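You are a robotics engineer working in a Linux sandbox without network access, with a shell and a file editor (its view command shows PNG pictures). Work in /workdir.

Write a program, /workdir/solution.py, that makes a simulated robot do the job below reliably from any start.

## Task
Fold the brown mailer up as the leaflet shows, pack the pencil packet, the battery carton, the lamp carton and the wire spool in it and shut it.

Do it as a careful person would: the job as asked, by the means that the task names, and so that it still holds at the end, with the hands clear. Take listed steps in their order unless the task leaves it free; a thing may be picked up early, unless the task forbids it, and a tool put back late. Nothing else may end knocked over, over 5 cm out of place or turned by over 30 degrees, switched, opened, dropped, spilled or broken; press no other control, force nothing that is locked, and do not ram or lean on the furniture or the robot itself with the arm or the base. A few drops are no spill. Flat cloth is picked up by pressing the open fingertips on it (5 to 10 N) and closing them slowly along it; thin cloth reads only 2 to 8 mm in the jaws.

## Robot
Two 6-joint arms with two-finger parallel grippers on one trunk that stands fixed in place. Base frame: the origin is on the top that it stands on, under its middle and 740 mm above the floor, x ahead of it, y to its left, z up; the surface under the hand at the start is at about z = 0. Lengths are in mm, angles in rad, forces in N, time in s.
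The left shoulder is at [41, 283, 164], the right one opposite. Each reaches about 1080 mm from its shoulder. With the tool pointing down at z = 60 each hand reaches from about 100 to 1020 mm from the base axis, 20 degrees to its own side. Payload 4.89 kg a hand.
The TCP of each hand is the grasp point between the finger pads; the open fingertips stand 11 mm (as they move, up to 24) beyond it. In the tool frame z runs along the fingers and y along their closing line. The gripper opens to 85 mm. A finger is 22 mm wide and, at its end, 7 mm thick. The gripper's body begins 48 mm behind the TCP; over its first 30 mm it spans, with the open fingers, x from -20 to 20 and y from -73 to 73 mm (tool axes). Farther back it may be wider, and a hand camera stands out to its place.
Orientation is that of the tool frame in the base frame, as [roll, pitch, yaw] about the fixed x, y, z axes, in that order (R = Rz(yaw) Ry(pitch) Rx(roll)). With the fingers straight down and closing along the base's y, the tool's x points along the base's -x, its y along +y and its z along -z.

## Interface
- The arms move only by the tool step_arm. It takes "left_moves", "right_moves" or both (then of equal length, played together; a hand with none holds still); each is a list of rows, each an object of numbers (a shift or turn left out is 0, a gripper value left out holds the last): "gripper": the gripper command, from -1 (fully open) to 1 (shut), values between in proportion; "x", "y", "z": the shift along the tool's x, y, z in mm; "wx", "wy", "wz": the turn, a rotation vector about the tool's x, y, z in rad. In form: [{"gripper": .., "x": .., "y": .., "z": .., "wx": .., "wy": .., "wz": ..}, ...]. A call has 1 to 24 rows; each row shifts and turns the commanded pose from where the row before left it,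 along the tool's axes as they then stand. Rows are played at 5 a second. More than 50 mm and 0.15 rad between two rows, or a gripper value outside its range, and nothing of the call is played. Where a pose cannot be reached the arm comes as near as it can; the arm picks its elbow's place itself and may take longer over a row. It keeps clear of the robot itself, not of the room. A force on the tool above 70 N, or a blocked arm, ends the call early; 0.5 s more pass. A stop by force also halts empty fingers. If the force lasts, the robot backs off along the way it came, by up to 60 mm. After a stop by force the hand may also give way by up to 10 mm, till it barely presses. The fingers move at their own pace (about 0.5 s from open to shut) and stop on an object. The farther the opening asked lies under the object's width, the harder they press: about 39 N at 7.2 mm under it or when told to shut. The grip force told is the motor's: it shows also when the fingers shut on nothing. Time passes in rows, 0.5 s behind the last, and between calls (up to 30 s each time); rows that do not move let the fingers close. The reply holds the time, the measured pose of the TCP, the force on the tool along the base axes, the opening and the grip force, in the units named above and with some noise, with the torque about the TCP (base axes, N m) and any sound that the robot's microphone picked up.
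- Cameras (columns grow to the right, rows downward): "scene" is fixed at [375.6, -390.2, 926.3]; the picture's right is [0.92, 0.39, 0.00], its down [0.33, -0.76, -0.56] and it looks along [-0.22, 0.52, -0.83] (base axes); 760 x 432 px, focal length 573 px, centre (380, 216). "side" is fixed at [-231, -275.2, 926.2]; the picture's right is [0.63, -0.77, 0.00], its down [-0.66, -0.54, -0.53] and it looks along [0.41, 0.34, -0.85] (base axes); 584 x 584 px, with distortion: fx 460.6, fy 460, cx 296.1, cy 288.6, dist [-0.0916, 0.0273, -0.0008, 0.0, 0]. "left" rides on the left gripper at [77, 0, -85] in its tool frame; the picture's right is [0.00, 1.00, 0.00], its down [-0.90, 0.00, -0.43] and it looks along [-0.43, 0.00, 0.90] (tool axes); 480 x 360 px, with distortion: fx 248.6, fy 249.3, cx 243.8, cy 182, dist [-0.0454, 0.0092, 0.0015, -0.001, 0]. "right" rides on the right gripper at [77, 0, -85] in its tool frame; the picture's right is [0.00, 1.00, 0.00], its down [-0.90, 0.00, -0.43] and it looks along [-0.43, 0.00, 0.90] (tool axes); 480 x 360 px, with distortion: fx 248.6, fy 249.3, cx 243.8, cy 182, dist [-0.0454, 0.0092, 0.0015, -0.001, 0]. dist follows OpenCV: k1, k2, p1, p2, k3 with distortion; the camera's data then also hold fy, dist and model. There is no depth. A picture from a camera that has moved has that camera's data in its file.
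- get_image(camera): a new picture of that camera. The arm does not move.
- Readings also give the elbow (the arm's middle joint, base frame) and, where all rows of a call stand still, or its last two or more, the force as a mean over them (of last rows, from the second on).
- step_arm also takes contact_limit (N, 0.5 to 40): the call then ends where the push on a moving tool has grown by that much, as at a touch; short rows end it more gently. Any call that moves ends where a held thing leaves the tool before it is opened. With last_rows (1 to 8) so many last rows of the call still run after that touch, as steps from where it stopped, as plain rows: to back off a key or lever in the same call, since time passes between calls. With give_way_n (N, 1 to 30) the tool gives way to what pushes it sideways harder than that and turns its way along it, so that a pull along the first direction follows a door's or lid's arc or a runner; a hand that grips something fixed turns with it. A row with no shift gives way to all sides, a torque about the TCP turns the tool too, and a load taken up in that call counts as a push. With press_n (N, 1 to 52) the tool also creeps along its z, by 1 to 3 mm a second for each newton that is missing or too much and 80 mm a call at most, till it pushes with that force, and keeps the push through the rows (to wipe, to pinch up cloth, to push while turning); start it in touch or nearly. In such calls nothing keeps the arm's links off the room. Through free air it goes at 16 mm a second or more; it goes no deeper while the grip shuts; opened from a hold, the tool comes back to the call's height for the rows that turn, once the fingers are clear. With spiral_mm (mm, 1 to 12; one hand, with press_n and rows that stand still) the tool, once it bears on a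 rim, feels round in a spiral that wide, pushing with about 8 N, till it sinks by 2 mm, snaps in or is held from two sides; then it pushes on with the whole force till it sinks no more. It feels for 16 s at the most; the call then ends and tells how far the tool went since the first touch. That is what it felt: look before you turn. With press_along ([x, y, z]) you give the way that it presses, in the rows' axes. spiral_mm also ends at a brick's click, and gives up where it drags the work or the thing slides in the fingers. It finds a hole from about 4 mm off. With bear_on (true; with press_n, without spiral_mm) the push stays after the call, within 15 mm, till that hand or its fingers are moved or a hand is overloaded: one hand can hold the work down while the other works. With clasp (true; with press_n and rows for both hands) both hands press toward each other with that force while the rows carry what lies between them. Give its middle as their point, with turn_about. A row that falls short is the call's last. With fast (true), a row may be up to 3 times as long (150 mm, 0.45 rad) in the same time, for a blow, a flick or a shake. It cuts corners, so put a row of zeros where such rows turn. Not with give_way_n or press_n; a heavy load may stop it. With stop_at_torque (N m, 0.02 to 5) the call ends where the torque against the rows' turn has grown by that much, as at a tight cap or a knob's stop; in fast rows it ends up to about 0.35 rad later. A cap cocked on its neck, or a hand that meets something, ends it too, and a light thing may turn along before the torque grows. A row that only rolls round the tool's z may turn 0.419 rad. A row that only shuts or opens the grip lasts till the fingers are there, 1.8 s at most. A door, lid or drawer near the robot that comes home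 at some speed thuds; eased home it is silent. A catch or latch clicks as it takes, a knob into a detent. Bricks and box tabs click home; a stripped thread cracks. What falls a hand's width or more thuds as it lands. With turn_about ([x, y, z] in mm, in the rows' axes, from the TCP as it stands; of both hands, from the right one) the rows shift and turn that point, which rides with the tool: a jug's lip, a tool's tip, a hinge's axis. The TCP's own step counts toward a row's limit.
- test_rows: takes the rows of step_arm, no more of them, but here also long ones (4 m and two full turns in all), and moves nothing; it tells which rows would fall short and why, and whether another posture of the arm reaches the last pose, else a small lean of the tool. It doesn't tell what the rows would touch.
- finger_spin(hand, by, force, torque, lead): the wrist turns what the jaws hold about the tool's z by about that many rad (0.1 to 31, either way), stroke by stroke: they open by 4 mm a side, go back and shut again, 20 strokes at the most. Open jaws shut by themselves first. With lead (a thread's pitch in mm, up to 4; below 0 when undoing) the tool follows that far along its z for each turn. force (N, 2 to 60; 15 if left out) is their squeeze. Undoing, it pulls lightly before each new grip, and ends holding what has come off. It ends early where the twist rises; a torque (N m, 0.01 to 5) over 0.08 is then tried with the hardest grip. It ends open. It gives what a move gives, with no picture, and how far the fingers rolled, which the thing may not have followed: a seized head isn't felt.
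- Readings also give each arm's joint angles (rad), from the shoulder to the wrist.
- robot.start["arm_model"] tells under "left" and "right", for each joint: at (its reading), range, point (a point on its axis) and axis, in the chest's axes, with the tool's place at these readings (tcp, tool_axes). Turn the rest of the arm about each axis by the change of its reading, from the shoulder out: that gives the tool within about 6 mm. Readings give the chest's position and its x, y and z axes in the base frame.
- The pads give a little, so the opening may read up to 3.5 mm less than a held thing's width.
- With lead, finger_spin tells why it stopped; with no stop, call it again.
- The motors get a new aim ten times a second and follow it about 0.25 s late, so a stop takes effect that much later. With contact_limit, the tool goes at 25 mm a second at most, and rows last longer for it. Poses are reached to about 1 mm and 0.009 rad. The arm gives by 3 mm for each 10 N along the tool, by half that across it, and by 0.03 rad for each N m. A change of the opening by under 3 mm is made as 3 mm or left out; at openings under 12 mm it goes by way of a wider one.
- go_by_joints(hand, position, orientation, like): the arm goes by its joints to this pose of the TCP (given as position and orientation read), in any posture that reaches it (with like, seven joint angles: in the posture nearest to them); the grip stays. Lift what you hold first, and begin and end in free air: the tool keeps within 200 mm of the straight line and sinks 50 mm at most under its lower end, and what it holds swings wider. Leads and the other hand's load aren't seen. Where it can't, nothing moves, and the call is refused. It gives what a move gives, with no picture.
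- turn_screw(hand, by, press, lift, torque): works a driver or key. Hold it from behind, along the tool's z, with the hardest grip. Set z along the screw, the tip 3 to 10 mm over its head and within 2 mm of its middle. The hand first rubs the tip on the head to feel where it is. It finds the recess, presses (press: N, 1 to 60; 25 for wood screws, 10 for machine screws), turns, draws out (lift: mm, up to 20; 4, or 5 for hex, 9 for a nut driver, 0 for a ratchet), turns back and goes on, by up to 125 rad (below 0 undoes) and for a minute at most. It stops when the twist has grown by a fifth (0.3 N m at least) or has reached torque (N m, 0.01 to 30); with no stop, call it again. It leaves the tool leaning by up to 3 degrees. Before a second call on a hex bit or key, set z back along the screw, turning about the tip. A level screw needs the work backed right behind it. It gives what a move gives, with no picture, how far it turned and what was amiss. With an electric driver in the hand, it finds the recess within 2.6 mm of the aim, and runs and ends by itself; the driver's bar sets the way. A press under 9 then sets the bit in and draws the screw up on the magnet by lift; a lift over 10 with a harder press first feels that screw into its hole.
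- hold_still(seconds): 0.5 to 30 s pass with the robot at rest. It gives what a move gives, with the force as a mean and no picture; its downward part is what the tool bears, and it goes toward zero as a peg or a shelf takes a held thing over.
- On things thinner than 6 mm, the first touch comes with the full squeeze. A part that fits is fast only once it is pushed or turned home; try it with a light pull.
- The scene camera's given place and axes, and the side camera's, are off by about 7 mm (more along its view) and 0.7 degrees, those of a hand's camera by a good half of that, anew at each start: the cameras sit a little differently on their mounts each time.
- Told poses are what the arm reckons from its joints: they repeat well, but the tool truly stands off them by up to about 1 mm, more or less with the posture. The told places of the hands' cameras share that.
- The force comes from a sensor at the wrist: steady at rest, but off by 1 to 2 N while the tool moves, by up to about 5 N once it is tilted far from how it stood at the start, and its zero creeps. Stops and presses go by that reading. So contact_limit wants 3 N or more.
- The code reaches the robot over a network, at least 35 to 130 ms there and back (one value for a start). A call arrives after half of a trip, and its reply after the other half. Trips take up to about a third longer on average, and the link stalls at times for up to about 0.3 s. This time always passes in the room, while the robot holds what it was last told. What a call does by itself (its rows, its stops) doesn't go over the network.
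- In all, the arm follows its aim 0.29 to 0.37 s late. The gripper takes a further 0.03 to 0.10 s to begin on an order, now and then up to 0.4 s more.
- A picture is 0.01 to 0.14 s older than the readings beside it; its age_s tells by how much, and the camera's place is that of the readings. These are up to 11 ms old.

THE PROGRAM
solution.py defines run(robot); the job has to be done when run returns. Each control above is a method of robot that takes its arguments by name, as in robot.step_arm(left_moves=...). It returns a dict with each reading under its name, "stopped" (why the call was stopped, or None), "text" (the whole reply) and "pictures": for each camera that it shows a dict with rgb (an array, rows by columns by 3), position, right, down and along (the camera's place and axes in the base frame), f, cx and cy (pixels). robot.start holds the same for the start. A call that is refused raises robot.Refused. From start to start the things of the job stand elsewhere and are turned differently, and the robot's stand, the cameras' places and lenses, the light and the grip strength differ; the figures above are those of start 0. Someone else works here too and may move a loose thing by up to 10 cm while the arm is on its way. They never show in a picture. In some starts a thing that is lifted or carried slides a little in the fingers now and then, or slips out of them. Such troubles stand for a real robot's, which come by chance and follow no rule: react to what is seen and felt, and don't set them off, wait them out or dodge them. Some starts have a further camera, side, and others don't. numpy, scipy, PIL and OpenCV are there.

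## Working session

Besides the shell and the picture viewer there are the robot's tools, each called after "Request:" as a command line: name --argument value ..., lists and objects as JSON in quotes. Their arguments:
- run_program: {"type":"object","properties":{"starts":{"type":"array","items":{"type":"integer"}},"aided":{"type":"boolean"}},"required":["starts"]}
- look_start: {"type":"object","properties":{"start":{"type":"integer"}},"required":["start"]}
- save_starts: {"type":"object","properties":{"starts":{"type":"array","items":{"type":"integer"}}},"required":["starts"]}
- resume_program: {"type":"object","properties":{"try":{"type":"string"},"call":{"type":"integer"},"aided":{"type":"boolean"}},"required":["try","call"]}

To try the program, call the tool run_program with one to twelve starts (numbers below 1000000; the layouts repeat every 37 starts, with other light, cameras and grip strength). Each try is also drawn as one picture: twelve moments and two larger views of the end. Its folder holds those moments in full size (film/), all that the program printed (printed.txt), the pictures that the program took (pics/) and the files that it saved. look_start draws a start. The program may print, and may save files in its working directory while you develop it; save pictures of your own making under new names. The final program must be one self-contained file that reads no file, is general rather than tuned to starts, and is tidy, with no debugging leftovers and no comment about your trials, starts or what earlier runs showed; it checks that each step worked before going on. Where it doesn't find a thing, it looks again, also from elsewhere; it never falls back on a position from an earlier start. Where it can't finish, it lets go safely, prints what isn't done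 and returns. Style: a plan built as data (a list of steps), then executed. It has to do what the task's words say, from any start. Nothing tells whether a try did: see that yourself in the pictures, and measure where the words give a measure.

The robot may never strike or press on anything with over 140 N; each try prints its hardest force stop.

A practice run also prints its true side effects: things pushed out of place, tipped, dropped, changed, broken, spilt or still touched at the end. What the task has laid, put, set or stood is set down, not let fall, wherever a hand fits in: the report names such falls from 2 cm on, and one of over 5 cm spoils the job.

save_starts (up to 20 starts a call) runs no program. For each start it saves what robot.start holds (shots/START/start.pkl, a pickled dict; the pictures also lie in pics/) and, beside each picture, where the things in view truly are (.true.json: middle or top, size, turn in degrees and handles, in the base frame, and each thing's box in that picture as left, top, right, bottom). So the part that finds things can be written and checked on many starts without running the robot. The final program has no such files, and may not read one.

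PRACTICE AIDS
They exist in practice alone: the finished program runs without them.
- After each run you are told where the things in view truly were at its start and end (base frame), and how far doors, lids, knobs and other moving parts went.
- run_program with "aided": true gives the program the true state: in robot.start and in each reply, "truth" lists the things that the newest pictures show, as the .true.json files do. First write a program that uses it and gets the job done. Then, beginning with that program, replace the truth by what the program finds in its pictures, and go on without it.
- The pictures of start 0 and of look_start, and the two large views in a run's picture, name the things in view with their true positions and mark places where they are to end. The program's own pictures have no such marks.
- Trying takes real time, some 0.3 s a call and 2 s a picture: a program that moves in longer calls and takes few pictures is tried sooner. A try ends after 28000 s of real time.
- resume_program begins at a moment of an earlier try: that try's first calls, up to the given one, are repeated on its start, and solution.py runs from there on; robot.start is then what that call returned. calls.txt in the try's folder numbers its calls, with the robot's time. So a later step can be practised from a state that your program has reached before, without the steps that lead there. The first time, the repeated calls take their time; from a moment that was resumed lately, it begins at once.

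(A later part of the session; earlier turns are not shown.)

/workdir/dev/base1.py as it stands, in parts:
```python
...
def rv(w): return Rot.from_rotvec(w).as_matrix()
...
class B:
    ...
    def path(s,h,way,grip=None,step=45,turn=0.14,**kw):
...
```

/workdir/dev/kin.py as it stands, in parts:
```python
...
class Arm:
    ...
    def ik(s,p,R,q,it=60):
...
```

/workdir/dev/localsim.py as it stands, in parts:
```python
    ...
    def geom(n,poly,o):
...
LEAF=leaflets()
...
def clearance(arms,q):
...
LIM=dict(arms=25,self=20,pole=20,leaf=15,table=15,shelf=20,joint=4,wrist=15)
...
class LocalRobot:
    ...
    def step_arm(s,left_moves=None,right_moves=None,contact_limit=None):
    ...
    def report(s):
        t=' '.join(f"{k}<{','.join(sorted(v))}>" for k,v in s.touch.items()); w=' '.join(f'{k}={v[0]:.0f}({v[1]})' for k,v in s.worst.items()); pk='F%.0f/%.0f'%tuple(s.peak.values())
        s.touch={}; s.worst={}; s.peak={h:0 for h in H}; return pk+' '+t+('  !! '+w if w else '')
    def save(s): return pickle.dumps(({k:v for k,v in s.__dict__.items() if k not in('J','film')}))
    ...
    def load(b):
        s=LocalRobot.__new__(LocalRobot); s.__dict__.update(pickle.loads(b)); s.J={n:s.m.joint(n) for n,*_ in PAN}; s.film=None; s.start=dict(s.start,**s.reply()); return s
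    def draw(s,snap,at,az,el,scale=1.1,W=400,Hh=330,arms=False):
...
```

View /workdir/start0/pics/000_scene.png

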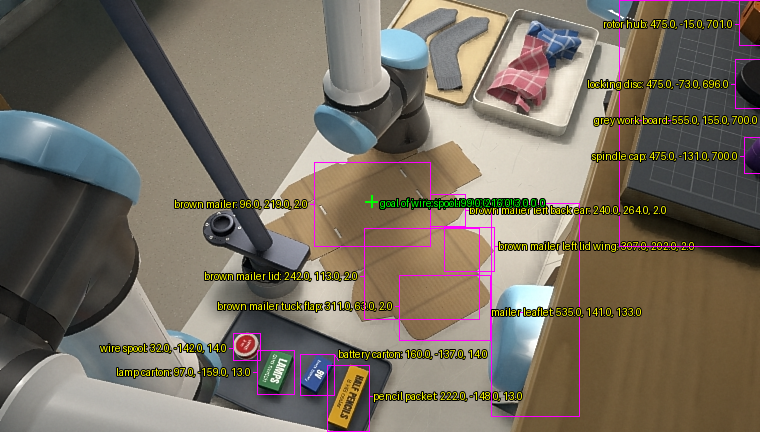

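```bash
cd /workdir && ls tmp runs/*/ | head -150; cat dev/t0.py; cat shots/2/pics/000_side.true.json | python3 -c "
import json,sys
d=json.load(sys.stdin)
print([k for k in d])
for t in d['things']:
    if 'mailer' in t['name'] or 'tray' in t['name'] or 'spool' in t['name']: print(t)
for k in d:
    if k!='things': print(k,d[k])
"
```

```text
runs/002_start0/:
blank0.pkl
blank0.png
blank1.pkl
blank1.png
calls.txt
film
film.png
leaf0.pkl
leaf0.png
leaf1.pkl
leaf1.png
leaf2.pkl
leaf2.png
leaf3.pkl
leaf3.png
leaf4.pkl
leaf4.png
leaf5.pkl
leaf5.png
leaf6.pkl
leaf6.png
pics
printed.txt
sc.pkl
sc.png
solution.py

runs/003_start2/:
blank0.pkl
blank0.png
blank1.pkl
blank1.png
blank2.pkl
blank2.png
blank3.pkl
blank3.png
blank4.pkl
blank4.png
blank5.pkl
blank5.png
blank6.pkl
blank6.png
blank7.pkl
blank7.png
blank8.pkl
blank8.png
blank9.pkl
blank9.png
calls.txt
film
film.png
g0.pkl
g0.png
g1.pkl
g1.png
g2.pkl
g2.png
g3.pkl
g3.png
g4.pkl
g4.png
pics
printed.txt
shut.pkl
shut.png
solution.py

runs/004_start2/:
a0.pkl
a0.png
a1.pkl
a1.png
a2.pkl
a2.png
a3.pkl
a3.png
a4.pkl
a4.png
b1.pkl
b1.png
b2.pkl
b2.png
b3.pkl
b3.png
b4.pkl
b4.png
calls.txt
film
film.png
log.txt
pics
printed.txt
solution.py

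runs/005_start2/:
calls.txt
f105.pkl
f105.png
f120.pkl
f120.png
f135.pkl
f135.png
f150.pkl
f150.png
f45.pkl
f45.png
f60.pkl
f60.png
f90.pkl
f90.png
film
film.png
log.txt
pics
printed.txt
solution.py

runs/006_start2/:
calls.txt
f105.pkl
f105.png
f120.pkl
f120.png
f135.pkl
f135.png
f150.pkl
f150.png
f45.pkl
f45.png
f60.pkl
f60.png
f90.pkl
f90.png
film
film.png
log.txt
pics
printed.txt
solution.py

runs/007_start2/:
a.pkl
a.png
calls.txt
f105.pkl
f105.png
f120.pkl
f120.png
f135.pkl
import sys,time; sys.path.insert(0,'/workdir/dev')
from localsim import *
t=time.time(); r=LocalRobot(158,210,-8.8); r.hold_still(2); print(time.time()-t, r.truth()[0])
D=np.diag([-1.,1,-1]); A=r.arms
for pr in ([197,185,93],[197,185,27],[168,209,50]):
    q={'left':A['left'].ik(np.array([400,400,340.]),D,A['left'].at)[0],'right':A['right'].ik(np.array(pr,float),rv(np.array([0,0,.14]))@D,A['right'].at)[0]}
    print(clearance(A,q)['arms'])
r.step_arm(left_moves=[{'gripper':1},{},{}]); r.kin()
cv2.imwrite('/workdir/tmp/a.png',np.hstack([r.draw(r.snap(),np.array([200,100,200]),180,40,.35,arms=True),r.draw(r.snap(),np.array([515,220,360]),180,0,1.5),r.draw(r.snap(),np.array([535,-167,360]),180,0,1.5)]))
['time_s', 'things']
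{'name': 'brown mailer', 'centre': [158.0, 210.0, 2.0], 'size': [196.0, 118.0, 3.0], 'yaw': -99.0, 'tilt': 0, 'foot_top_z': [0.0, 3.0], 'box': [291, 334, 370, 386]}
{'name': 'brown mailer inside', 'top': [162.0, 209.0, 3.0], 'size': [152.0, 91.0], 'yaw': -99.0}
{'name': 'wire spool', 'centre': [21.0, -159.0, 14.0], 'size': [40.0, 40.0, 19.0], 'yaw': -90.0, 'tilt': 0, 'foot_top_z': [4.0, 23.0], 'box': [351, 273, 368, 286]}
{'name': 'mailer leaflet', 'centre': [551.0, 135.0, 133.0], 'size': [420.0, 193.0, 265.0], 'yaw': -109.0, 'tilt': 0, 'foot_top_z': [0.0, 265.0], 'box': [-6, 179, 195, 423]}
{'name': 'brown mailer tuck flap', 'centre': [420.0, 169.0, 2.0], 'handles': [[439.0, 166.0, 2.0]], 'moves': 'turns', 'axis': [-0.15, -0.99, 0.0], 'pivot': [392.0, 173.0, 2.0], 'now': -0.0, 'shut_open': [90.0, 0.0], 'box': [146, 335, 199, 379]}
{'name': 'brown mailer lid', 'centre': [335.0, 182.0, 2.0], 'moves': 'turns', 'axis': [-0.15, -0.99, 0.0], 'pivot': [279.0, 191.0, 2.0], 'now': -0.0, 'shut_open': [90.0, 0.0], 'box': [177, 334, 261, 382]}
{'name': 'brown mailer left lid wing', 'centre': [353.0, 291.0, 2.0], 'handles': [[368.0, 312.0, 2.0]], 'moves': 'turns', 'axis': [0.99, -0.15, 0.0], 'pivot': [347.0, 268.0, 2.0], 'now': 0.0, 'shut_open': [90.0, 0.0], 'box': [182, 380, 249, 400]}
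{'name': 'brown mailer right lid wing', 'centre': [319.0, 73.0, 2.0], 'handles': [[327.0, 49.0, 2.0]], 'moves': 'turns', 'axis': [-0.99, 0.15, 0.0], 'pivot': [320.0, 96.0, 2.0], 'now': 0.0, 'shut_open': [90.0, 0.0], 'box': [203, 323, 259, 335]}
{'name': 'brown mailer back wall', 'centre': [248.0, 196.0, 2.0], 'moves': 'turns', 'axis': [-0.15, -0.99, 0.0], 'pivot': [216.0, 201.0, 2.0], 'now': -0.0, 'shut_open': [90.0, 0.0], 'box': [250, 334, 296, 385]}
{'name': 'brown mailer left back ear', 'centre': [265.0, 316.0, 2.0], 'handles': [[264.0, 337.0, 2.0]], 'moves': 'turns', 'axis': [0.99, -0.15, 0.0], 'pivot': [263.0, 290.0, 2.0], 'now': 0.0, 'shut_open': [90.0, 0.0], 'box': [251, 384, 289, 404]}
{'name': 'brown mailer right back ear', 'centre': [227.0, 76.0, 2.0], 'handles': [[220.0, 57.0, 2.0]], 'moves': 'turns', 'axis': [-0.99, 0.15, 0.0], 'pivot': [233.0, 102.0, 2.0], 'now': 0.0, 'shut_open': [90.0, 0.0], 'box': [263, 322, 295, 334]}
time_s 0.0
```

```bash
cd /workdir && python3 -c "
import cv2,numpy as np
ims=[cv2.imread(f'runs/002_start0/leaf{i}.png') for i in range(6)]
cv2.imwrite('tmp/a.png',np.vstack([np.hstack(ims[:3]),np.hstack(ims[3:])]))
"; ls tmp
```

```text
a.png
a2.png
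b.png
sc0.png
sc12.png
sc18.png
sc6.png
```

View /workdir/tmp/a.png

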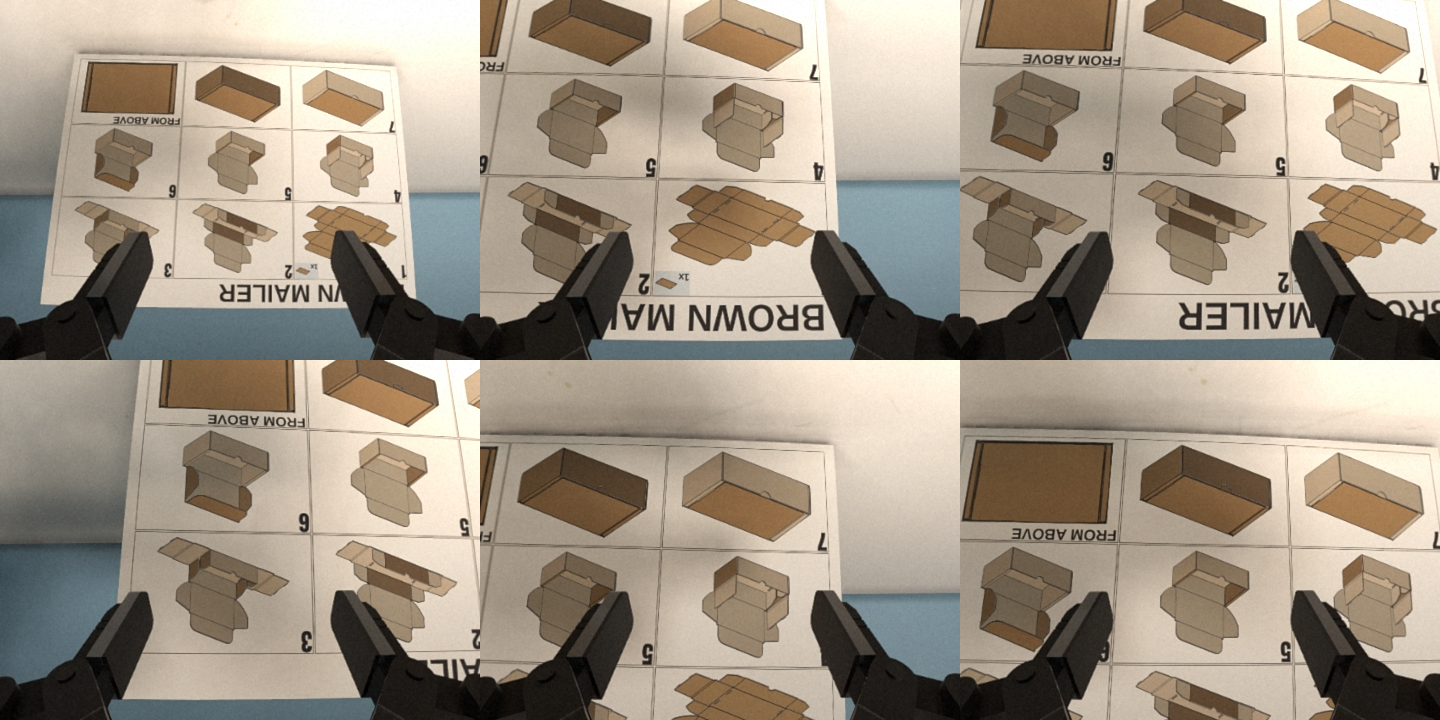

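```bash
cd /workdir && cat > dev/reach.py <<'E'
import sys; sys.path.insert(0,'/workdir/dev')
from localsim import *
st=pickle.load(open('/workdir/shots/0/start.pkl','rb')); A={h:Arm(st['arm_model'][h]) for h in H}
D=np.diag([-1.,1,-1])
def att(yaw,lx,ly): return rv(np.radians([-ly,lx,0.]))@rv(np.radians([0,0,yaw*1.]))@D
far={'left':A['left'].ik(np.array([300,800,400.]),D,A['left'].at)[0],'right':A['right'].ik(np.array([300,-800,400.]),D,A['right'].at)[0]}
def solve(h,p,yaw,lx,ly):
    q=A[h].at.copy(); p0=A[h].tcp
    for t in (.25,.5,.75,1):
        R=att(yaw*t,lx*t,ly*t); q,e=A[h].ik(p0+(p-24*R[:,2]-p0)*t,R,q)
    return q,e
def code(h,p,yaw,lx,ly):
    q,e=solve(h,np.array(p,float),yaw,lx,ly)
    if e>.003: return 'X'
    c=clearance(A,{**far,h:q}); bad=[k for k in c if c[k][0]<LIM[k]]
    return {'arms':'a','self':'s','pole':'p','leaf':'l','table':'t','shelf':'h','joint':'j','wrist':'w'}[bad[0]] if bad else '.'
def maps(cases,xs=range(0,401,40),ys=range(400,-81,-40),z=5):
    print('     '+'  '.join(('%s y%d %d,%d'%(c[0][0],*c[1:])).ljust(len(ys)) for c in cases))
    for x in list(xs)[::-1]: print('%4d '%x+'  '.join(''.join(code(c[0],(x,y,z),*c[1:]) for y in ys) for c in cases))
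if __name__=='__main__':
    print('cols y=400..-80 step -40')
    maps([('right',0,0,0),('right',90,0,0),('right',-90,0,0),('right',170,0,0),('right',-170,0,0),('right',0,-25,0),('right',0,25,0),('right',0,0,-25),('right',90,0,-35),('right',0,0,25)])
    maps([('left',0,0,0),('left',90,0,0),('left',-90,0,0),('left',170,0,0),('left',-170,0,0),('left',0,-25,0),('left',0,25,0),('left',0,0,25),('left',-90,0,35),('left',0,0,-25)])
    print(np.round(np.c_[LEAF[:,:2],np.degrees(LEAF[:,2])]).tolist())
E
python3 dev/reach.py
```

```text
cols y=400..-80 step -40
     r y0 0,0       r y90 0,0      r y-90 0,0     r y170 0,0     r y-170 0,0    r y0 -25,0     r y0 25,0      r y0 0,-25     r y90 0,-35    r y0 0,25    
 400 lllllllllllll  lllllllllllll  lllllllllllll  lllllllllllll  lllllllllllll  aaall....llll  Xllllllllllll  lllllllllllll  lllllllllllll  XXXllllllllll
 360 aaa........ll  ...l......lll  ...l......lll  ..lllll.lllll  jjllllljlllll  aaaa.........  Xllllllllllll  aa..ll...lll.  .llll...llll.  XXaa........l
 320 aaaa.........  aaa..........  aaa..........  aaa........ll  aaajjjjjjjjll  aaaa.........  aaallllllllll  aa...........  .............  XXaaa........
 280 aaaa.........  aaaa.........  aaaaa........  aaaa.........  aaaajjjjjjjjj  aaaa.........  aaa...lll....  aaa..........  aa...........  XXaaaa.......
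 240 aaaa.........  aaaa.........  aaaaa........  aaaa.........  aaaajjjjjjjjj  aaaa.........  aaaa.........  aaa..........  aa..........s  XXaaaa.......
 200 aaaa.........  aaaa.........  aaaaa........  aaaa.........  aaaajjjjjjjjj  aaaa...ppppp.  aaaa.........  aaa..........  aaa........ss  Xaaaaa.......
 160 aaaa......p..  aaaa.........  aaaaa........  aaaa.........  aaaajjjjjjjjj  aaaa..ppppppp  aaaa.........  aaa.....pp..s  aa.........ss  Xaaaaa.....pp
 120 aaaa.....ppp.  aaaa.....ppp.  aaaaa....ppp.  aaaa......p..  aaaajjjjjjpjj  aaaa.pppppppp  aaaa.........  aaa....pppp.s  aa......pp.ss  Xaaaaa....ppp
  80 aaaa...pppppp  aaaa...ppppp.  aaaaa..pppppp  aaaa...pppppp  aaaajjjpppppp  aaaa.pppppppp  aaaa......p..  aaa.pppppppss  aa.pppppppsss  Xaaaa....pppp
  40 aaaa..ppppppp  aaaa..ppppppp  aaaaa.ppppppp  aaaa..ppppppp  aaaajjppppppp  aaaa..ppppppp  aaaa....ppppp  aaappppppppss  aappppppppsss  Xaaaa....pppp
   0 aaaa.pppppppp  aaa..pppppppp  aaaajpppppppp  aaaa.pppppppp  aaajjpppppppp  aa....ppppppp  aaaa...pppppp  aa.ppppppppps  aapppppppppss  Xaaaa...ppppp
     l y0 0,0       l y90 0,0      l y-90 0,0     l y170 0,0     l y-170 0,0    l y0 -25,0     l y0 25,0      l y0 0,25      l y-90 0,35    l y0 0,-25   
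 400 ..lllll.lllll  .llllllllllll  .llllllllllll  lllllllllllll  lllllllllllll  ssssl....llll  lllllllllllll  ...llllllllll  ..lllllllllll  .llllllllllll
 360 ...........ll  ...l......lll  ...l......lll  ..llllljlllll  jjlllll.lllll  sssss........  .llllllllllll  ............l  ....ll....lll  .........lll.
 320 .............  .............  .............  ...jjjjjjjjll  jjj........ll  ssssss.......  ...l......lll  .............  .............  .............
 280 ss...........  ss...........  ss...........  ss.jjjjjjjjjj  ssj..........  XXssss.......  .............  .sssss.......  ..jsssss.....  j............
 240 ssss.........  ssss.........  ssss.........  ssssjjjjjjjjj  ssss.........  XXXsss.......  .............  sssssssj.....  sssssssss....  sj...........
 200 sssss........  sssss........  sssss........  sssssjjjjjjjj  sssss........  XXXssss..pppp  ss...........  ssssssss.....  ssssssssss...  ss...........
 160 XXsss.....p..  XXsss........  XXsss........  XXsssjjjjjjjj  XXsss........  XXXssss.ppppp  ssss.........  sXXXXssss..pp  ssXXXXssss...  ssj.....pp...
 120 XXXsss...ppp.  XXXsss...ppp.  XXXsss...ppp.  XXXsssjjjjpjj  XXXsss....p..  XXXsss..ppppp  sssss........  XXXXXXsss.ppp  sXXXXXXsss.pp  sss....pppp..
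  80 XXXsss..ppppp  XXXsss..ppppp  XXXsss...pppp  XXXsssjjppppp  XXXsss..ppppp  XXssss.pppppp  sssss.....p..  XXXXXXssssppp  sXXXXXXsssspp  sss....ppppp.
  40 XXXsss..ppppp  XXXsss.pppppp  XXXsss..ppppp  XXXsssjpppppp  XXXsss..ppppp  sssssj.pppppp  XXssss..ppppp  XXXXXXssssppp  sXXXXXXsssspp  sss...pppppp.
   0 XXXsss.pppppp  XXXsss.pppppp  XXXsss..ppppp  XXXsssjpppppp  XXXsss.pppppp  ssssj..pppppp  XXXsss.pppppp  XXXXXXssspppp  sXXXXXXXssppp  sss...ppppppp
[[535.0, 141.0, -3.0], [534.0, 112.0, 4.0], [539.0, 115.0, -19.0], [562.0, 111.0, -15.0], [588.0, 203.0, 8.0], [622.0, 78.0, -1.0], [535.0, 103.0, -1.0], [572.0, 107.0, 13.0], [593.0, 49.0, -9.0], [529.0, 82.0, -2.0], [574.0, 112.0, -7.0], [579.0, 161.0, -5.0], [551.0, 135.0, -19.0], [594.0, 143.0, -9.0], [619.0, 70.0, -1.0], [536.0, 100.0, 9.0], [541.0, 78.0, 11.0], [561.0, 144.0, 6.0], [589.0, 145.0, 2.0], [554.0, 84.0, -17.0]]
```

```bash
cd /workdir && cat > dev/motion.py <<'E'
import numpy as np
import cv2

HANDS = ('left', 'right')
OPEN = 85.0


class Trouble(Exception):
    """A step did not go as planned."""


# ---------------------------------------------------------------- poses

def turn(vector):
    """Rotation matrix of a rotation vector in degrees."""
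    return cv2.Rodrigues(np.radians(np.array(vector, float)))[0]


def turn_vector(matrix):
    return cv2.Rodrigues(matrix)[0].ravel()


def unit(angle):
    return np.array([np.cos(np.radians(angle)), np.sin(np.radians(angle))])


def wrap(angle, period=360.0):
    return (angle + period / 2) % period - period / 2


def tip_length(gap):
    """How far the fingertips stand beyond the TCP at this opening."""
    return np.sqrt(57.5 ** 2 - (gap / 2 - 5.7) ** 2) - 33.3


def attitude(pose):
    """Tool axes of a pose: [x, y, z of the fingertips, yaw, lean to x, lean to y, opening]."""
    return turn([-pose[5], pose[4], 0]) @ turn([0, 0, pose[3]]) @ np.diag([-1.0, 1.0, -1.0])


def tool_frame(pose):
    axes = attitude(pose)
    return pose[:3] - tip_length(pose[6]) * axes[:, 2], axes


def raised(pose, z):
    return np.r_[pose[:2], z, pose[3:]]


class Place:
    """A frame on the table; for the mailer, u points to the lid and v to the left."""

    def __init__(self, x, y, angle):
        self.xy = np.array([x, y], float)
        self.angle = float(angle)
        self.axes = turn([0, 0, angle])[:2, :2]

    def at(self, u, v, z, yaw=0.0, lean=(0.0, 0.0), gap=0.0):
        return np.r_[self.xy + self.axes @ [u, v], z, yaw + self.angle, self.axes @ lean, gap]

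    def local(self, point):
        return self.axes.T @ (np.asarray(point)[:2] - self.xy)

    def shifted(self, u, v):
        return Place(*(self.xy + self.axes @ [u, v]), self.angle)

    def toward(self, other, share):
        return Place(*(self.xy + share * (other.xy - self.xy)), self.angle + share * (other.angle - self.angle))


TABLE = Place(0, 0, 0)


# ---------------------------------------------------------------- the two hands

class Hands:
    """Moves the hands through lists of poses and keeps track of where they were sent."""

    def __init__(self, robot):
        self.robot = robot
        self.reading = robot.start
        self.heard = ''
        self.pose = {hand: np.r_[np.zeros(6), OPEN] for hand in HANDS}
        for hand in HANDS:
            self.pose[hand] = self.measured(hand)

    def measured(self, hand):
        roll, pitch, yaw = np.degrees(self.reading[hand + '_orientation'])
        axes = turn([0, 0, yaw]) @ turn([0, pitch, 0]) @ turn([roll, 0, 0])
        back = -axes[:, 2]
        lean = back[:2] * np.degrees(1 / np.sinc(np.arccos(min(back[2], 1.0)) / np.pi))
        camera = turn([lean[1], -lean[0], 0]) @ -axes[:, 0]
        old = self.pose[hand]
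        yaw = old[3] + wrap(np.degrees(np.arctan2(camera[1], camera[0])) - old[3])
        return np.r_[self.reading[hand + '_position'] - tip_length(old[6]) * back, yaw, lean, old[6]]

    def force(self, hand):
        return np.array(self.reading[hand + '_force'])

    def opening(self, hand):
        return self.reading[hand + '_gripper_width']

    def move(self, step=45.0, touch=None, **paths):
        """Pass through the poses given for each hand; True if a touch ended the move."""
        tracks = {hand: [self.pose[hand]] for hand in paths}
        for goals in zip(*paths.values()):
            count = max(self.rows_needed(tracks[hand][-1], goal, step) for hand, goal in zip(paths, goals))
            for hand, goal in zip(paths, goals):
                tracks[hand] += list(np.linspace(tracks[hand][-1], goal, count + 1)[1:])
        rows = {hand: [self.row(a, b) for a, b in zip(track, track[1:])] for hand, track in tracks.items()}
        total = len(next(iter(rows.values())))
        for first in range(0, total, 24):
            last = min(first + 24, total)
            call = {hand + '_moves': rows[hand][first:last] for hand in rows}
            if touch:
                call['contact_limit'] = touch
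            self.reading = self.robot.step_arm(**call)
            self.heard += self.reading['text']
            for hand in rows:
                self.pose[hand] = tracks[hand][last]
            stopped = self.reading['stopped']
            astray = [hand for hand in rows if self.is_astray(hand)]
            if stopped or astray:
                for hand in rows:
                    self.pose[hand] = self.measured(hand)
                if stopped and touch:
                    return True
                raise Trouble(stopped or f'the {astray[0]} hand fell short of its pose')
        return False

    def is_astray(self, hand):
        miss = np.linalg.norm(self.measured(hand)[:3] - self.pose[hand][:3])
        return miss > 5 + 0.4 * np.linalg.norm(self.force(hand))

    @staticmethod
    def rows_needed(start, goal, step):
        change = goal - start
        angle = np.hypot(abs(change[3]), np.linalg.norm(change[4:6]))
        return int(max(1, np.ceil(np.linalg.norm(change[:3]) / step), np.ceil(angle / min(7.0, 0.5 * step))))

    @staticmethod
    def row(start, goal):
        (p0, r0), (p1, r1) = tool_frame(start), tool_frame(goal)
        values = np.r_[r0.T @ (p1 - p0), turn_vector(r0.T @ r1)]
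        row = dict(zip(('x', 'y', 'z', 'wx', 'wy', 'wz'), map(float, values)))
        row['gripper'] = float(np.clip(1 - goal[6] / 42.6, -1, 1))
        return row

    def travel(self, over, **goals):
        """Go up to a height, across, and down to the goals."""
        paths = {}
        for hand, goal in goals.items():
            now = self.pose[hand]
            paths[hand] = [raised(now, max(now[2], over)), raised(goal, max(goal[2], over)), goal]
        self.move(**paths)

    def lift(self, hand, z):
        self.move(**{hand: [raised(self.pose[hand], z)]})

    def press(self, hand, force=25.0):
        """Lower the fingertips onto the card under them till they hold it down."""
        self.move(step=8, **{hand: [raised(self.pose[hand], 9), raised(self.pose[hand], 1)]})
        for _ in range(3):
            missing = force - self.force(hand)[2]
            if abs(missing) < 4:
                return
            self.move(step=3, **{hand: [raised(self.pose[hand], self.pose[hand][2] - missing / 3.4)]})
        raise Trouble('the card could not be held down')
E
cat > dev/steps.py <<'E'


# ---------------------------------------------------------------- folding

FINGER = 11.0           # half the width of a finger
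FLAT_PLACE = Place(65, 205, -5)
WALL_PLACE = Place(250, 200, -5)
PACK_PLACE = Place(245, 62, -18)
SIDE = {'left': 1, 'right': -1}


def other(hand):
    return 'right' if hand == 'left' else 'left'


def edge_pose(box, edge, yaw, lean, gap=0.0):
    """The pose that puts the fingertips' edge on the camera's side (or the far side) at a point."""
    point, side = edge
    pose = box.at(*point, yaw, lean, gap)
    pose[:3] -= side * FINGER * attitude(pose)[:, 0]
    return pose


def find_edge(hands, hand, pose, inward):
    """Set the fingertips just over the table outside a card's edge and slide them up to it."""
    hands.move(step=8, **{hand: [raised(pose, 5)]})
    if not hands.move(step=2, touch=4, **{hand: [raised(pose, -4)]}):
        raise Trouble('the table was not felt')
    start = raised(pose, hands.pose[hand][2] + 1.0)
    hands.move(**{hand: [start]})
    goal = start.copy()
    goal[:2] += 20 * inward
    if not hands.move(step=2, touch=4, **{hand: [goal]}):
        raise Trouble('the edge of the card was not felt')
    return hands.pose[hand]


def lift_arc(length):
    """(distance from the crease, height) of a fingertip that rubs a flap's edge up off the table."""
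    return [(length * np.cos(np.radians(a)) - bite, length * np.sin(np.radians(a)) - lag)
            for a, bite, lag in ((0, 1.5, 0), (3, 2.2, 0), (7, 2.6, 0), (12, 2.8, 0), (18, 2.8, 0),
                                 (25, 2.8, 0), (32, 2.8, 0.5), (40, 2.5, 1.5))]


def raise_back_wall(job):
    hands, box = job.hands, job.box
    hold = dict(u=-38, v=0, yaw=0, lean=(0, 0))
    hands.travel(80, right=box.at(z=30, **hold), left=box.at(291 + FINGER + 7, 0, 30))
    hands.press('right')
    depth = hands.pose['right'][2]
    touch = find_edge(hands, 'left', hands.pose['left'], -box.axes[:, 0])
    end = box.local(touch)[0]
    hands.move(step=4, left=[box.at(end - 54 + d, 0, touch[2] + z) for d, z in lift_arc(54)])
    job.note('flap lifted')
    curl = [(268, 52, 0, 0), (255, 78, 0, 0), (230, 110, 5, 0), (195, 135, 15, .1), (160, 145, 25, .3),
            (125, 130, 30, .55), (95, 100, 30, .8), (72, 70, 30, 1)]
    curl += [(59.3 + 46 * unit(a)[0], 3 + 46 * unit(a)[1], 30, 1) for a in (95, 110, 125, 140, 155, 166)]
    places = [box.toward(WALL_PLACE, share) for *_, share in curl]
    left = [edge_pose(place, ((u, 0, z), 1), 0, (lean, 0)) for place, (u, z, lean, _) in zip(places, curl)]
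    right = [place.at(z=depth, **hold) for place in places]
    for l, r in zip(left, right):
        hands.move(step=12, left=[l], right=[r]); job.note('')
    box = job.box = WALL_PLACE
    hands.move(step=15, left=left[-2:-8:-1] + [edge_pose(box, ((125, 0, 110), 1), 0, (35, 0))])
    job.note('released')
E
cat > dev/harness.py <<'E'
import sys,time,os; sys.path.insert(0,'/workdir/dev')
from localsim import *
import types
np.set_printoptions(precision=1,suppress=True,linewidth=200)
def load():
    m=types.ModuleType('main'); src=''.join(open('/workdir/dev/'+f).read() for f in('motion.py','steps.py','devjob.py')); exec(compile(src,'main','exec'),m.__dict__); return m
def sheet(r,times=None,n=12,az=-90,el=8,at=None,scale=.9,cols=4,name='a',arms=False,t0=0,t1=1e9,W=400,Hh=330):
    F=[f for f in r.film if t0<=f[0]<=t1]; T=np.array([f[0] for f in F])
    if times is None: times=np.linspace(T[0],T[-1],n)
    ims=[]
    for t in times:
        f=F[np.argmin(abs(T-t))]; c=f[1][r.m.geom('base').id]*1000+np.array(at if at is not None else [60,0,120.])
        for a,e in zip(np.atleast_1d(az),np.atleast_1d(el)): ims.append(r.draw(f,c,a,e,scale,W,Hh,arms=arms))
    while len(ims)%cols: ims.append(ims[0]*0)
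    cv2.imwrite(f'/workdir/tmp/{name}.png',np.vstack([np.hstack(ims[i:i+cols]) for i in range(0,len(ims),cols)]))
def store(name,r,job): pickle.dump((r.save(),job.hands.pose,(*job.box.xy,job.box.angle)),open(f'/workdir/tmp/{name}.st','wb'))
def restore(m,name):
    b,pose,box=pickle.load(open(f'/workdir/tmp/{name}.st','rb')); r=LocalRobot.load(b); job=m.DevJob(r); job.hands.pose=pose; job.box=m.Place(*box); r.film=[]; r.report(); return r,job
E
cat > dev/devjob.py <<'E'


class DevJob:
    def __init__(self, robot, out=None):
        self.robot = robot; self.hands = Hands(robot); self.out = out; self.box = None; self.marks = []
    def log(self, *a):
        print(*a, file=self.out, flush=True)
    def true_box(self):
        t = [t for t in self.hands.reading['truth'] if t['name'] == 'brown mailer'][0]
        return Place(*t['centre'][:2], wrap(t['yaw'] + 90))
    def note(self, text=''):
        r = self.hands.reading; T = {t['name']: t for t in r.get('truth', [])}; m = T.get('brown mailer'); self.marks.append(r['clock'])
        ang = ' '.join('%s=%.0f' % (''.join(w[0] for w in n.split()[2:]), t['now']) for n, t in T.items() if 'now' in t and 'mailer' in n and abs(t['now']) > 0.5)
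        where = '(%.0f %.0f %.0f|%.0f t%.0f)' % (*m['centre'], wrap(m['yaw'] + 90), m.get('tilt', 0)) if m else ''
        f = 'L%s R%s' % tuple(np.round(self.hands.force(h)).astype(int) for h in HANDS)
        snd = [l for l in self.hands.heard.split('\n') if 'sound' in l.lower()]; self.hands.heard = ''
        self.log('%.1f' % r['clock'], text, where, ang, f, snd or '', self.robot.report() if hasattr(self.robot, 'report') else '')
E
cat > dev/t1.py <<'E'
from harness import *
m=load(); r=LocalRobot(65,205,-5); job=m.DevJob(r); job.box=job.true_box(); r.film=[]
job.hands.travel(340,left=m.TABLE.at(330,250,200),right=m.TABLE.at(200,50,200)); r.report()
try: m.raise_back_wall(job)
except m.Trouble as e: print('TROUBLE',e)
store('back',r,job)
sheet(r,job.marks,az=-95,el=3,scale=.7,at=[110,0,150])
E
cd dev && time python3 t1.py
```

```text
17.6 flap lifted (64 205 1|-5 t0) bw=2 l=23 tf=-45 L[2 0 0] R[-3  0 24]  F13/25 base<rpad> table<lpad> tuck flap<lpad>  !! arms=-55(shoulder-knuck)
18.7  (64 205 1|-5 t0) bw=9 l=23 tf=-53 L[2 0 0] R[-3  0 24]  F2/25 base<rpad> tuck flap<lpad>  !! arms=-35(shoulder-w3)
20.0  (64 205 1|-5 t0) bw=18 l=23 tf=-61 L[1 0 0] R[-3  0 24]  F2/25 base<rpad> tuck flap<lpad>  !! arms=-35(shoulder-w3)
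21.5  (64 205 1|-5 t0) bw=26 l=31 tf=-71 L[1 0 0] R[-3  0 24]  F2/25 base<rpad> tuck flap<lpad>  !! arms=-34(shoulder-w3)
22.8  (77 205 1|-5 t0) bw=29 l=41 tf=-55 L[1 0 0] R[-11   0  24]  F1/27 base<rpad> tuck flap<lpad>  !! arms=-33(shoulder-w3)
24.3  (104 204 1|-5 t0) fw=2 bw=35 l=40 tf=-46 L[0 0 0] R[-11   0  24]  F1/27 base<rpad> tuck flap<lpad>  !! arms=-24(shoulder-w3)
25.8  (136 203 1|-5 t0) fw=4 bw=13 l=71 tf=-43 L[ 1 -1  1] R[-11   0  24]  F1/27 base<rpad> tuck flap<llnk,lpad>  !! arms=-12(shoulder-cam)
27.3  (170 203 1|-5 t0) fw=4 l=98 tf=-77 L[1 0 1] R[-12   1  24]  F2/27 base<rpad> tuck flap<llnk,lpad>  !! arms=0(shoulder-cam)
28.8  (188 203 1|-5 t0) fw=3 l=100 tf=-100 L[11 -5 36] R[-17   1  24]  F38/30 base<rpad> tuck flap<llnk,lpad>
TROUBLE stopped: force above 70 N
real	0m10.645s
user	0m10.449s
sys	0m0.181s
```

View /workdir/tmp/a.png

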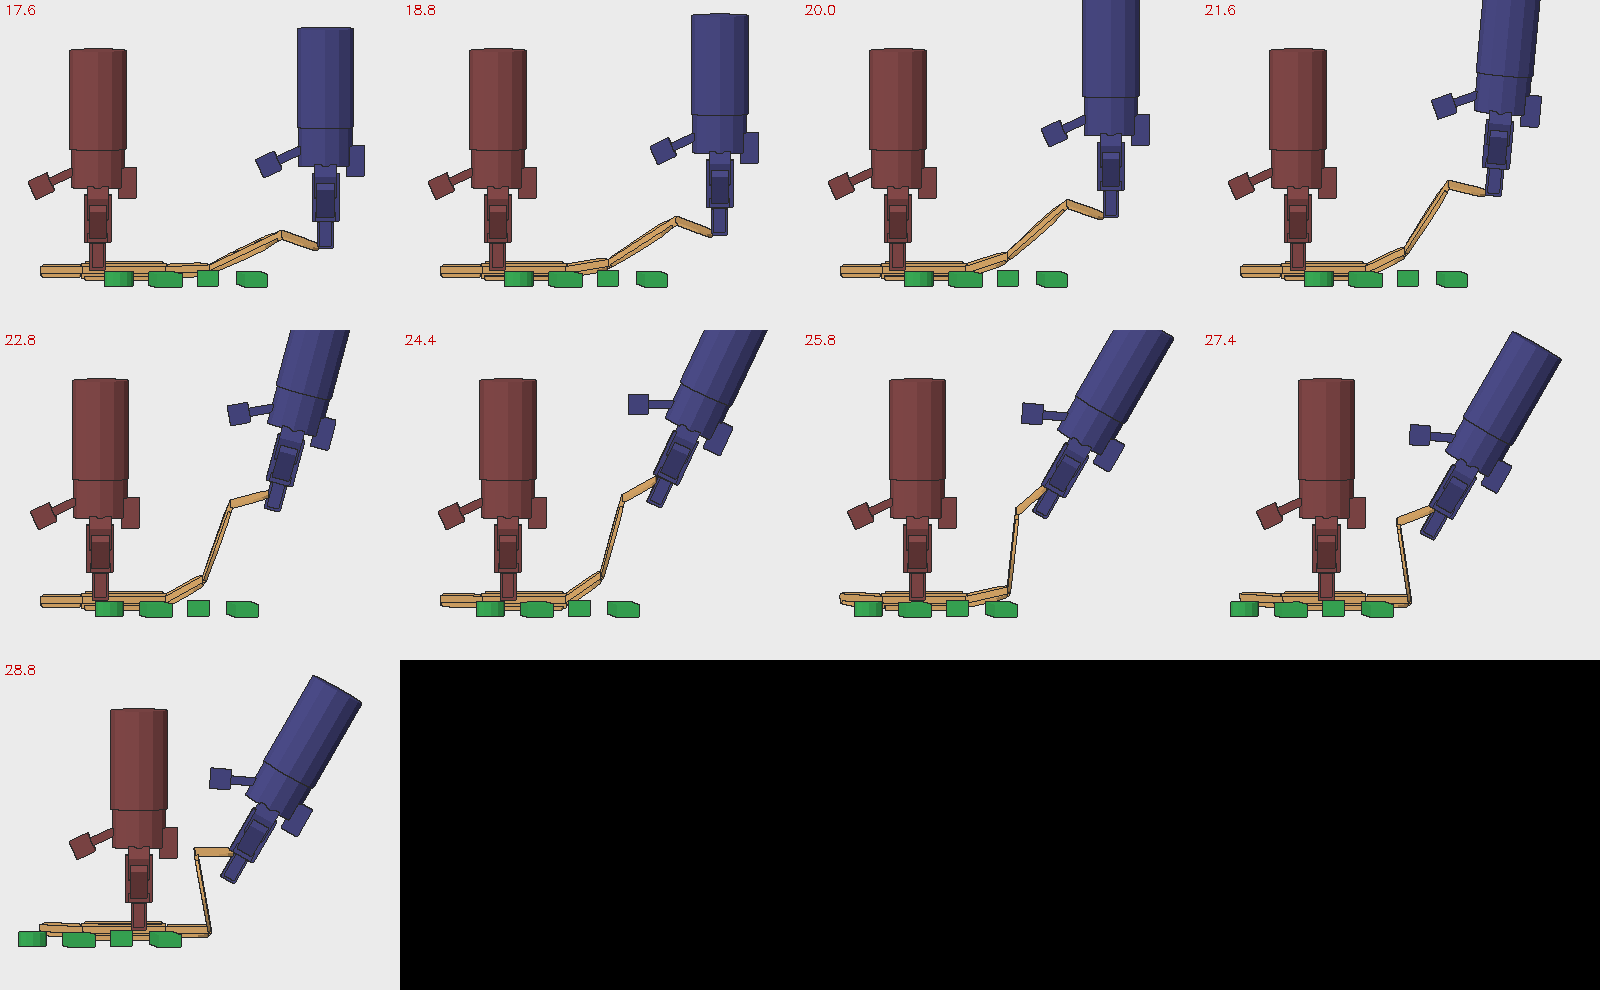

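```bash
cd /workdir && cat > dev/steps.py <<'E'


# ---------------------------------------------------------------- folding

FINGER = 11.0           # half the width of a finger
FLAT_PLACE = Place(75, 200, -12)
WALL_PLACE = Place(255, 200, -12)
PACK_PLACE = Place(245, 62, -18)
SIDE = {'left': 1, 'right': -1}


def other(hand):
    return 'right' if hand == 'left' else 'left'


def by_edge(pose, side=1):
    """Shift a pose so that the fingertips' edge away from the camera (-1) or toward it (1) is at its point."""
    return np.r_[pose[:3] - side * FINGER * attitude(pose)[:, 0], pose[3:]]


def resting(pose):
    """Raise a leaning pose so that the lowest corner of the shut fingertips is at its height."""
    axes = attitude(pose)
    return raised(pose, pose[2] + FINGER * abs(axes[2, 0]) + 7.5 * abs(axes[2, 1]))


def find_edge(hands, hand, inward):
    """Set the fingertips just over the table outside a card's edge and slide them up to it."""
    pose = hands.pose[hand]
    hands.move(step=8, **{hand: [raised(pose, 5)]})
    if not hands.move(step=2, touch=4, **{hand: [raised(pose, -4)]}):
        raise Trouble('the table was not felt')
    start = raised(pose, hands.pose[hand][2] + 1.0)
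    hands.move(**{hand: [start]})
    goal = start.copy()
    goal[:2] += 20 * inward
    if not hands.move(step=2, touch=4, **{hand: [goal]}):
        raise Trouble('the edge of the card was not felt')
    return hands.pose[hand]


def lift_arc(length):
    """(distance from the crease, height) of a fingertip that rubs a flap's edge up off the table."""
    return [(length * unit(a)[0] - bite, length * unit(a)[1] - lag)
            for a, bite, lag in ((0, 1.2, 0), (3, 2.0, 0), (7, 2.5, 0), (12, 2.8, 0), (18, 2.8, 0),
                                 (25, 2.8, 0), (32, 2.8, 0.5), (40, 2.5, 1.5))]


def raise_back_wall(job):
    hands, box = job.hands, job.box
    hands.travel(80, right=box.at(150, 0, 30), left=box.at(291 + FINGER + 7, 0, 30))
    hands.press('right')
    touch = find_edge(hands, 'left', -box.axes[:, 0])
    crease = box.local(touch)[0] - 54
    arc = lift_arc(54) + [(32, 36), (22, 38), (10, 38), (0, 38)]
    hands.move(step=4, left=[box.at(crease + d, 0, touch[2] + z) for d, z in arc])
    job.note('flap lifted')
    hands.move(step=10, left=[box.at(crease + 44, 0, 30)])
    hands.travel(40, right=resting(box.at(-38, 0, 25, 0, (30, 0))))
    depth = hands.press('right')
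    job.note('held')
    curl = [(272, 36, 0, 0, 30), (262, 60, 0, 0, 30), (248, 85, 0, 0, 30), (225, 112, 5, .05, 28), (195, 135, 15, .15, 20), (160, 145, 25, .3, 10),
            (125, 130, 30, .55, 0), (95, 100, 30, .8, -5), (72, 70, 30, 1, -10)]
    curl += [(59.3 + 46 * unit(a)[0], 3 + 46 * unit(a)[1], 30, 1, -10) for a in (95, 110, 125, 140, 155, 166)]
    left, right = [], []
    for u, z, lean, share, hold_lean in curl:
        place = box.toward(WALL_PLACE, share)
        left.append(by_edge(place.at(u, 0, z, 0, (lean, 0))))
        right.append(resting(place.at(-38, 0, depth, 0, (hold_lean, 0))))
    for l, r in zip(left, right):
        hands.move(step=12, left=[l], right=[r]); job.note('')
    box = job.box = WALL_PLACE
    hands.move(step=15, left=left[-2:-8:-1] + [by_edge(box.at(125, 0, 110, 0, (35, 0)))])
    job.note('released')
E
python3 - <<'E'
s=open('/workdir/dev/motion.py').read()
a=s.index('    def press(')
s=s[:a]+'''    def press(self, hand, force=25.0):
        """Lower the fingertips onto the card till they hold it down; gives the height they are sent to."""
        pose = self.pose[hand]
        corner = resting(raised(pose, 0))[2]
        self.move(step=8, **{hand: [raised(pose, corner + 9), raised(pose, corner + 1)]})
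        for _ in range(4):
            missing = force - self.force(hand)[2]
            if abs(missing) < 3:
                return self.pose[hand][2] - corner
            self.move(step=3, **{hand: [raised(pose, self.pose[hand][2] - missing / 3.8)]})
        raise Trouble('the card could not be held down')
'''
open('/workdir/dev/motion.py','w').write(s)
E
cd dev; sed -i 's/LocalRobot(65,205,-5)/LocalRobot(75,200,-12)/; s/sheet(.*/sheet(r,job.marks[1:],az=-102,el=0,scale=.7,at=[110,0,150],W=320,Hh=270,cols=5)/' t1.py; time python3 t1.py
```

```text
20.3 flap lifted (74 200 2|-12 t0) tf=1 L[0 0 0] R[-1  0 23]  F11/23 lid<rpad> table<lpad> tuck flap<lpad>  !! arms=-43(cam-w3)
26.5 held (74 200 1|-12 t0)  L[0 0 0] R[-9  2 27]  F0/28 lid<rpad> base<rpad>  !! arms=-34(cam-w3)
27.4  (75 200 1|-12 t0)  L[0 0 0] R[-9  2 26]  F0/28 base<rpad>  !! arms=-8(shoulder-cam)
28.7  (75 200 1|-12 t0)  L[0 0 0] R[-8  2 26]  F0/28 base<rpad>  !! arms=-8(shoulder-cam)
30.0  (75 200 1|-12 t0)  L[0 0 0] R[-8  2 26]  F0/28 base<rpad>  !! arms=-7(shoulder-cam)
31.3  (81 200 1|-12 t0) fw=1 L[0 0 0] R[-11   0  26]  F0/29 base<rpad>  !! arms=-6(shoulder-cam)
32.6  (98 200 1|-12 t0) fw=2 L[0 0 0] R[-10   0  24]  F0/29 base<rpad>  !! arms=-12(shoulder-cam)
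33.9  (124 200 1|-12 t0) fw=2 L[0 0 0] R[-9  0 22]  F0/26 base<rpad>  !! arms=-14(shoulder-cam)
35.4  (166 199 1|-13 t0) fw=2 L[0 0 0] R[-9  0 21]  F0/24 base<rpad>  !! arms=-11(shoulder-cam)
36.9  (208 199 1|-13 t0) fw=2 L[0 0 0] R[-9  0 21]  F0/23 base<rpad>  !! arms=6(shoulder-cam)
38.4  (241 199 1|-13 t0) fw=2 L[0 0 0] R[-9  0 21]  F0/23 base<rpad>
39.7  (241 199 1|-13 t0) fw=2 L[0 0 0] R[-8  0 21]  F0/22 base<rpad>
40.8  (241 199 1|-13 t0) fw=2 L[0 0 0] R[-8  0 21]  F0/22 base<rpad>
41.9  (241 199 1|-13 t0) fw=2 L[0 0 0] R[-8  0 21]  F0/22 base<rpad>
43.0  (241 199 1|-13 t0) fw=2 L[0 0 0] R[-7  0 21]  F0/22 base<rpad>  !! arms=19(cam-rear)
44.1  (241 199 1|-13 t0) fw=2 L[0 0 0] R[-7  0 21]  F0/22 base<rpad>  !! arms=8(cam-rear)
45.0  (241 199 1|-13 t0) fw=2 L[0 0 0] R[-7  0 21]  F0/22 base<rpad>  !! arms=1(cam-rear)
48.1 released (241 199 1|-13 t0) fw=1 L[0 0 0] R[-6  0 21]  F0/22 base<rpad>  !! arms=8(cam-rear) leaf=-12(l:rear)
real	0m15.788s
user	0m15.008s
sys	0m0.174s
```

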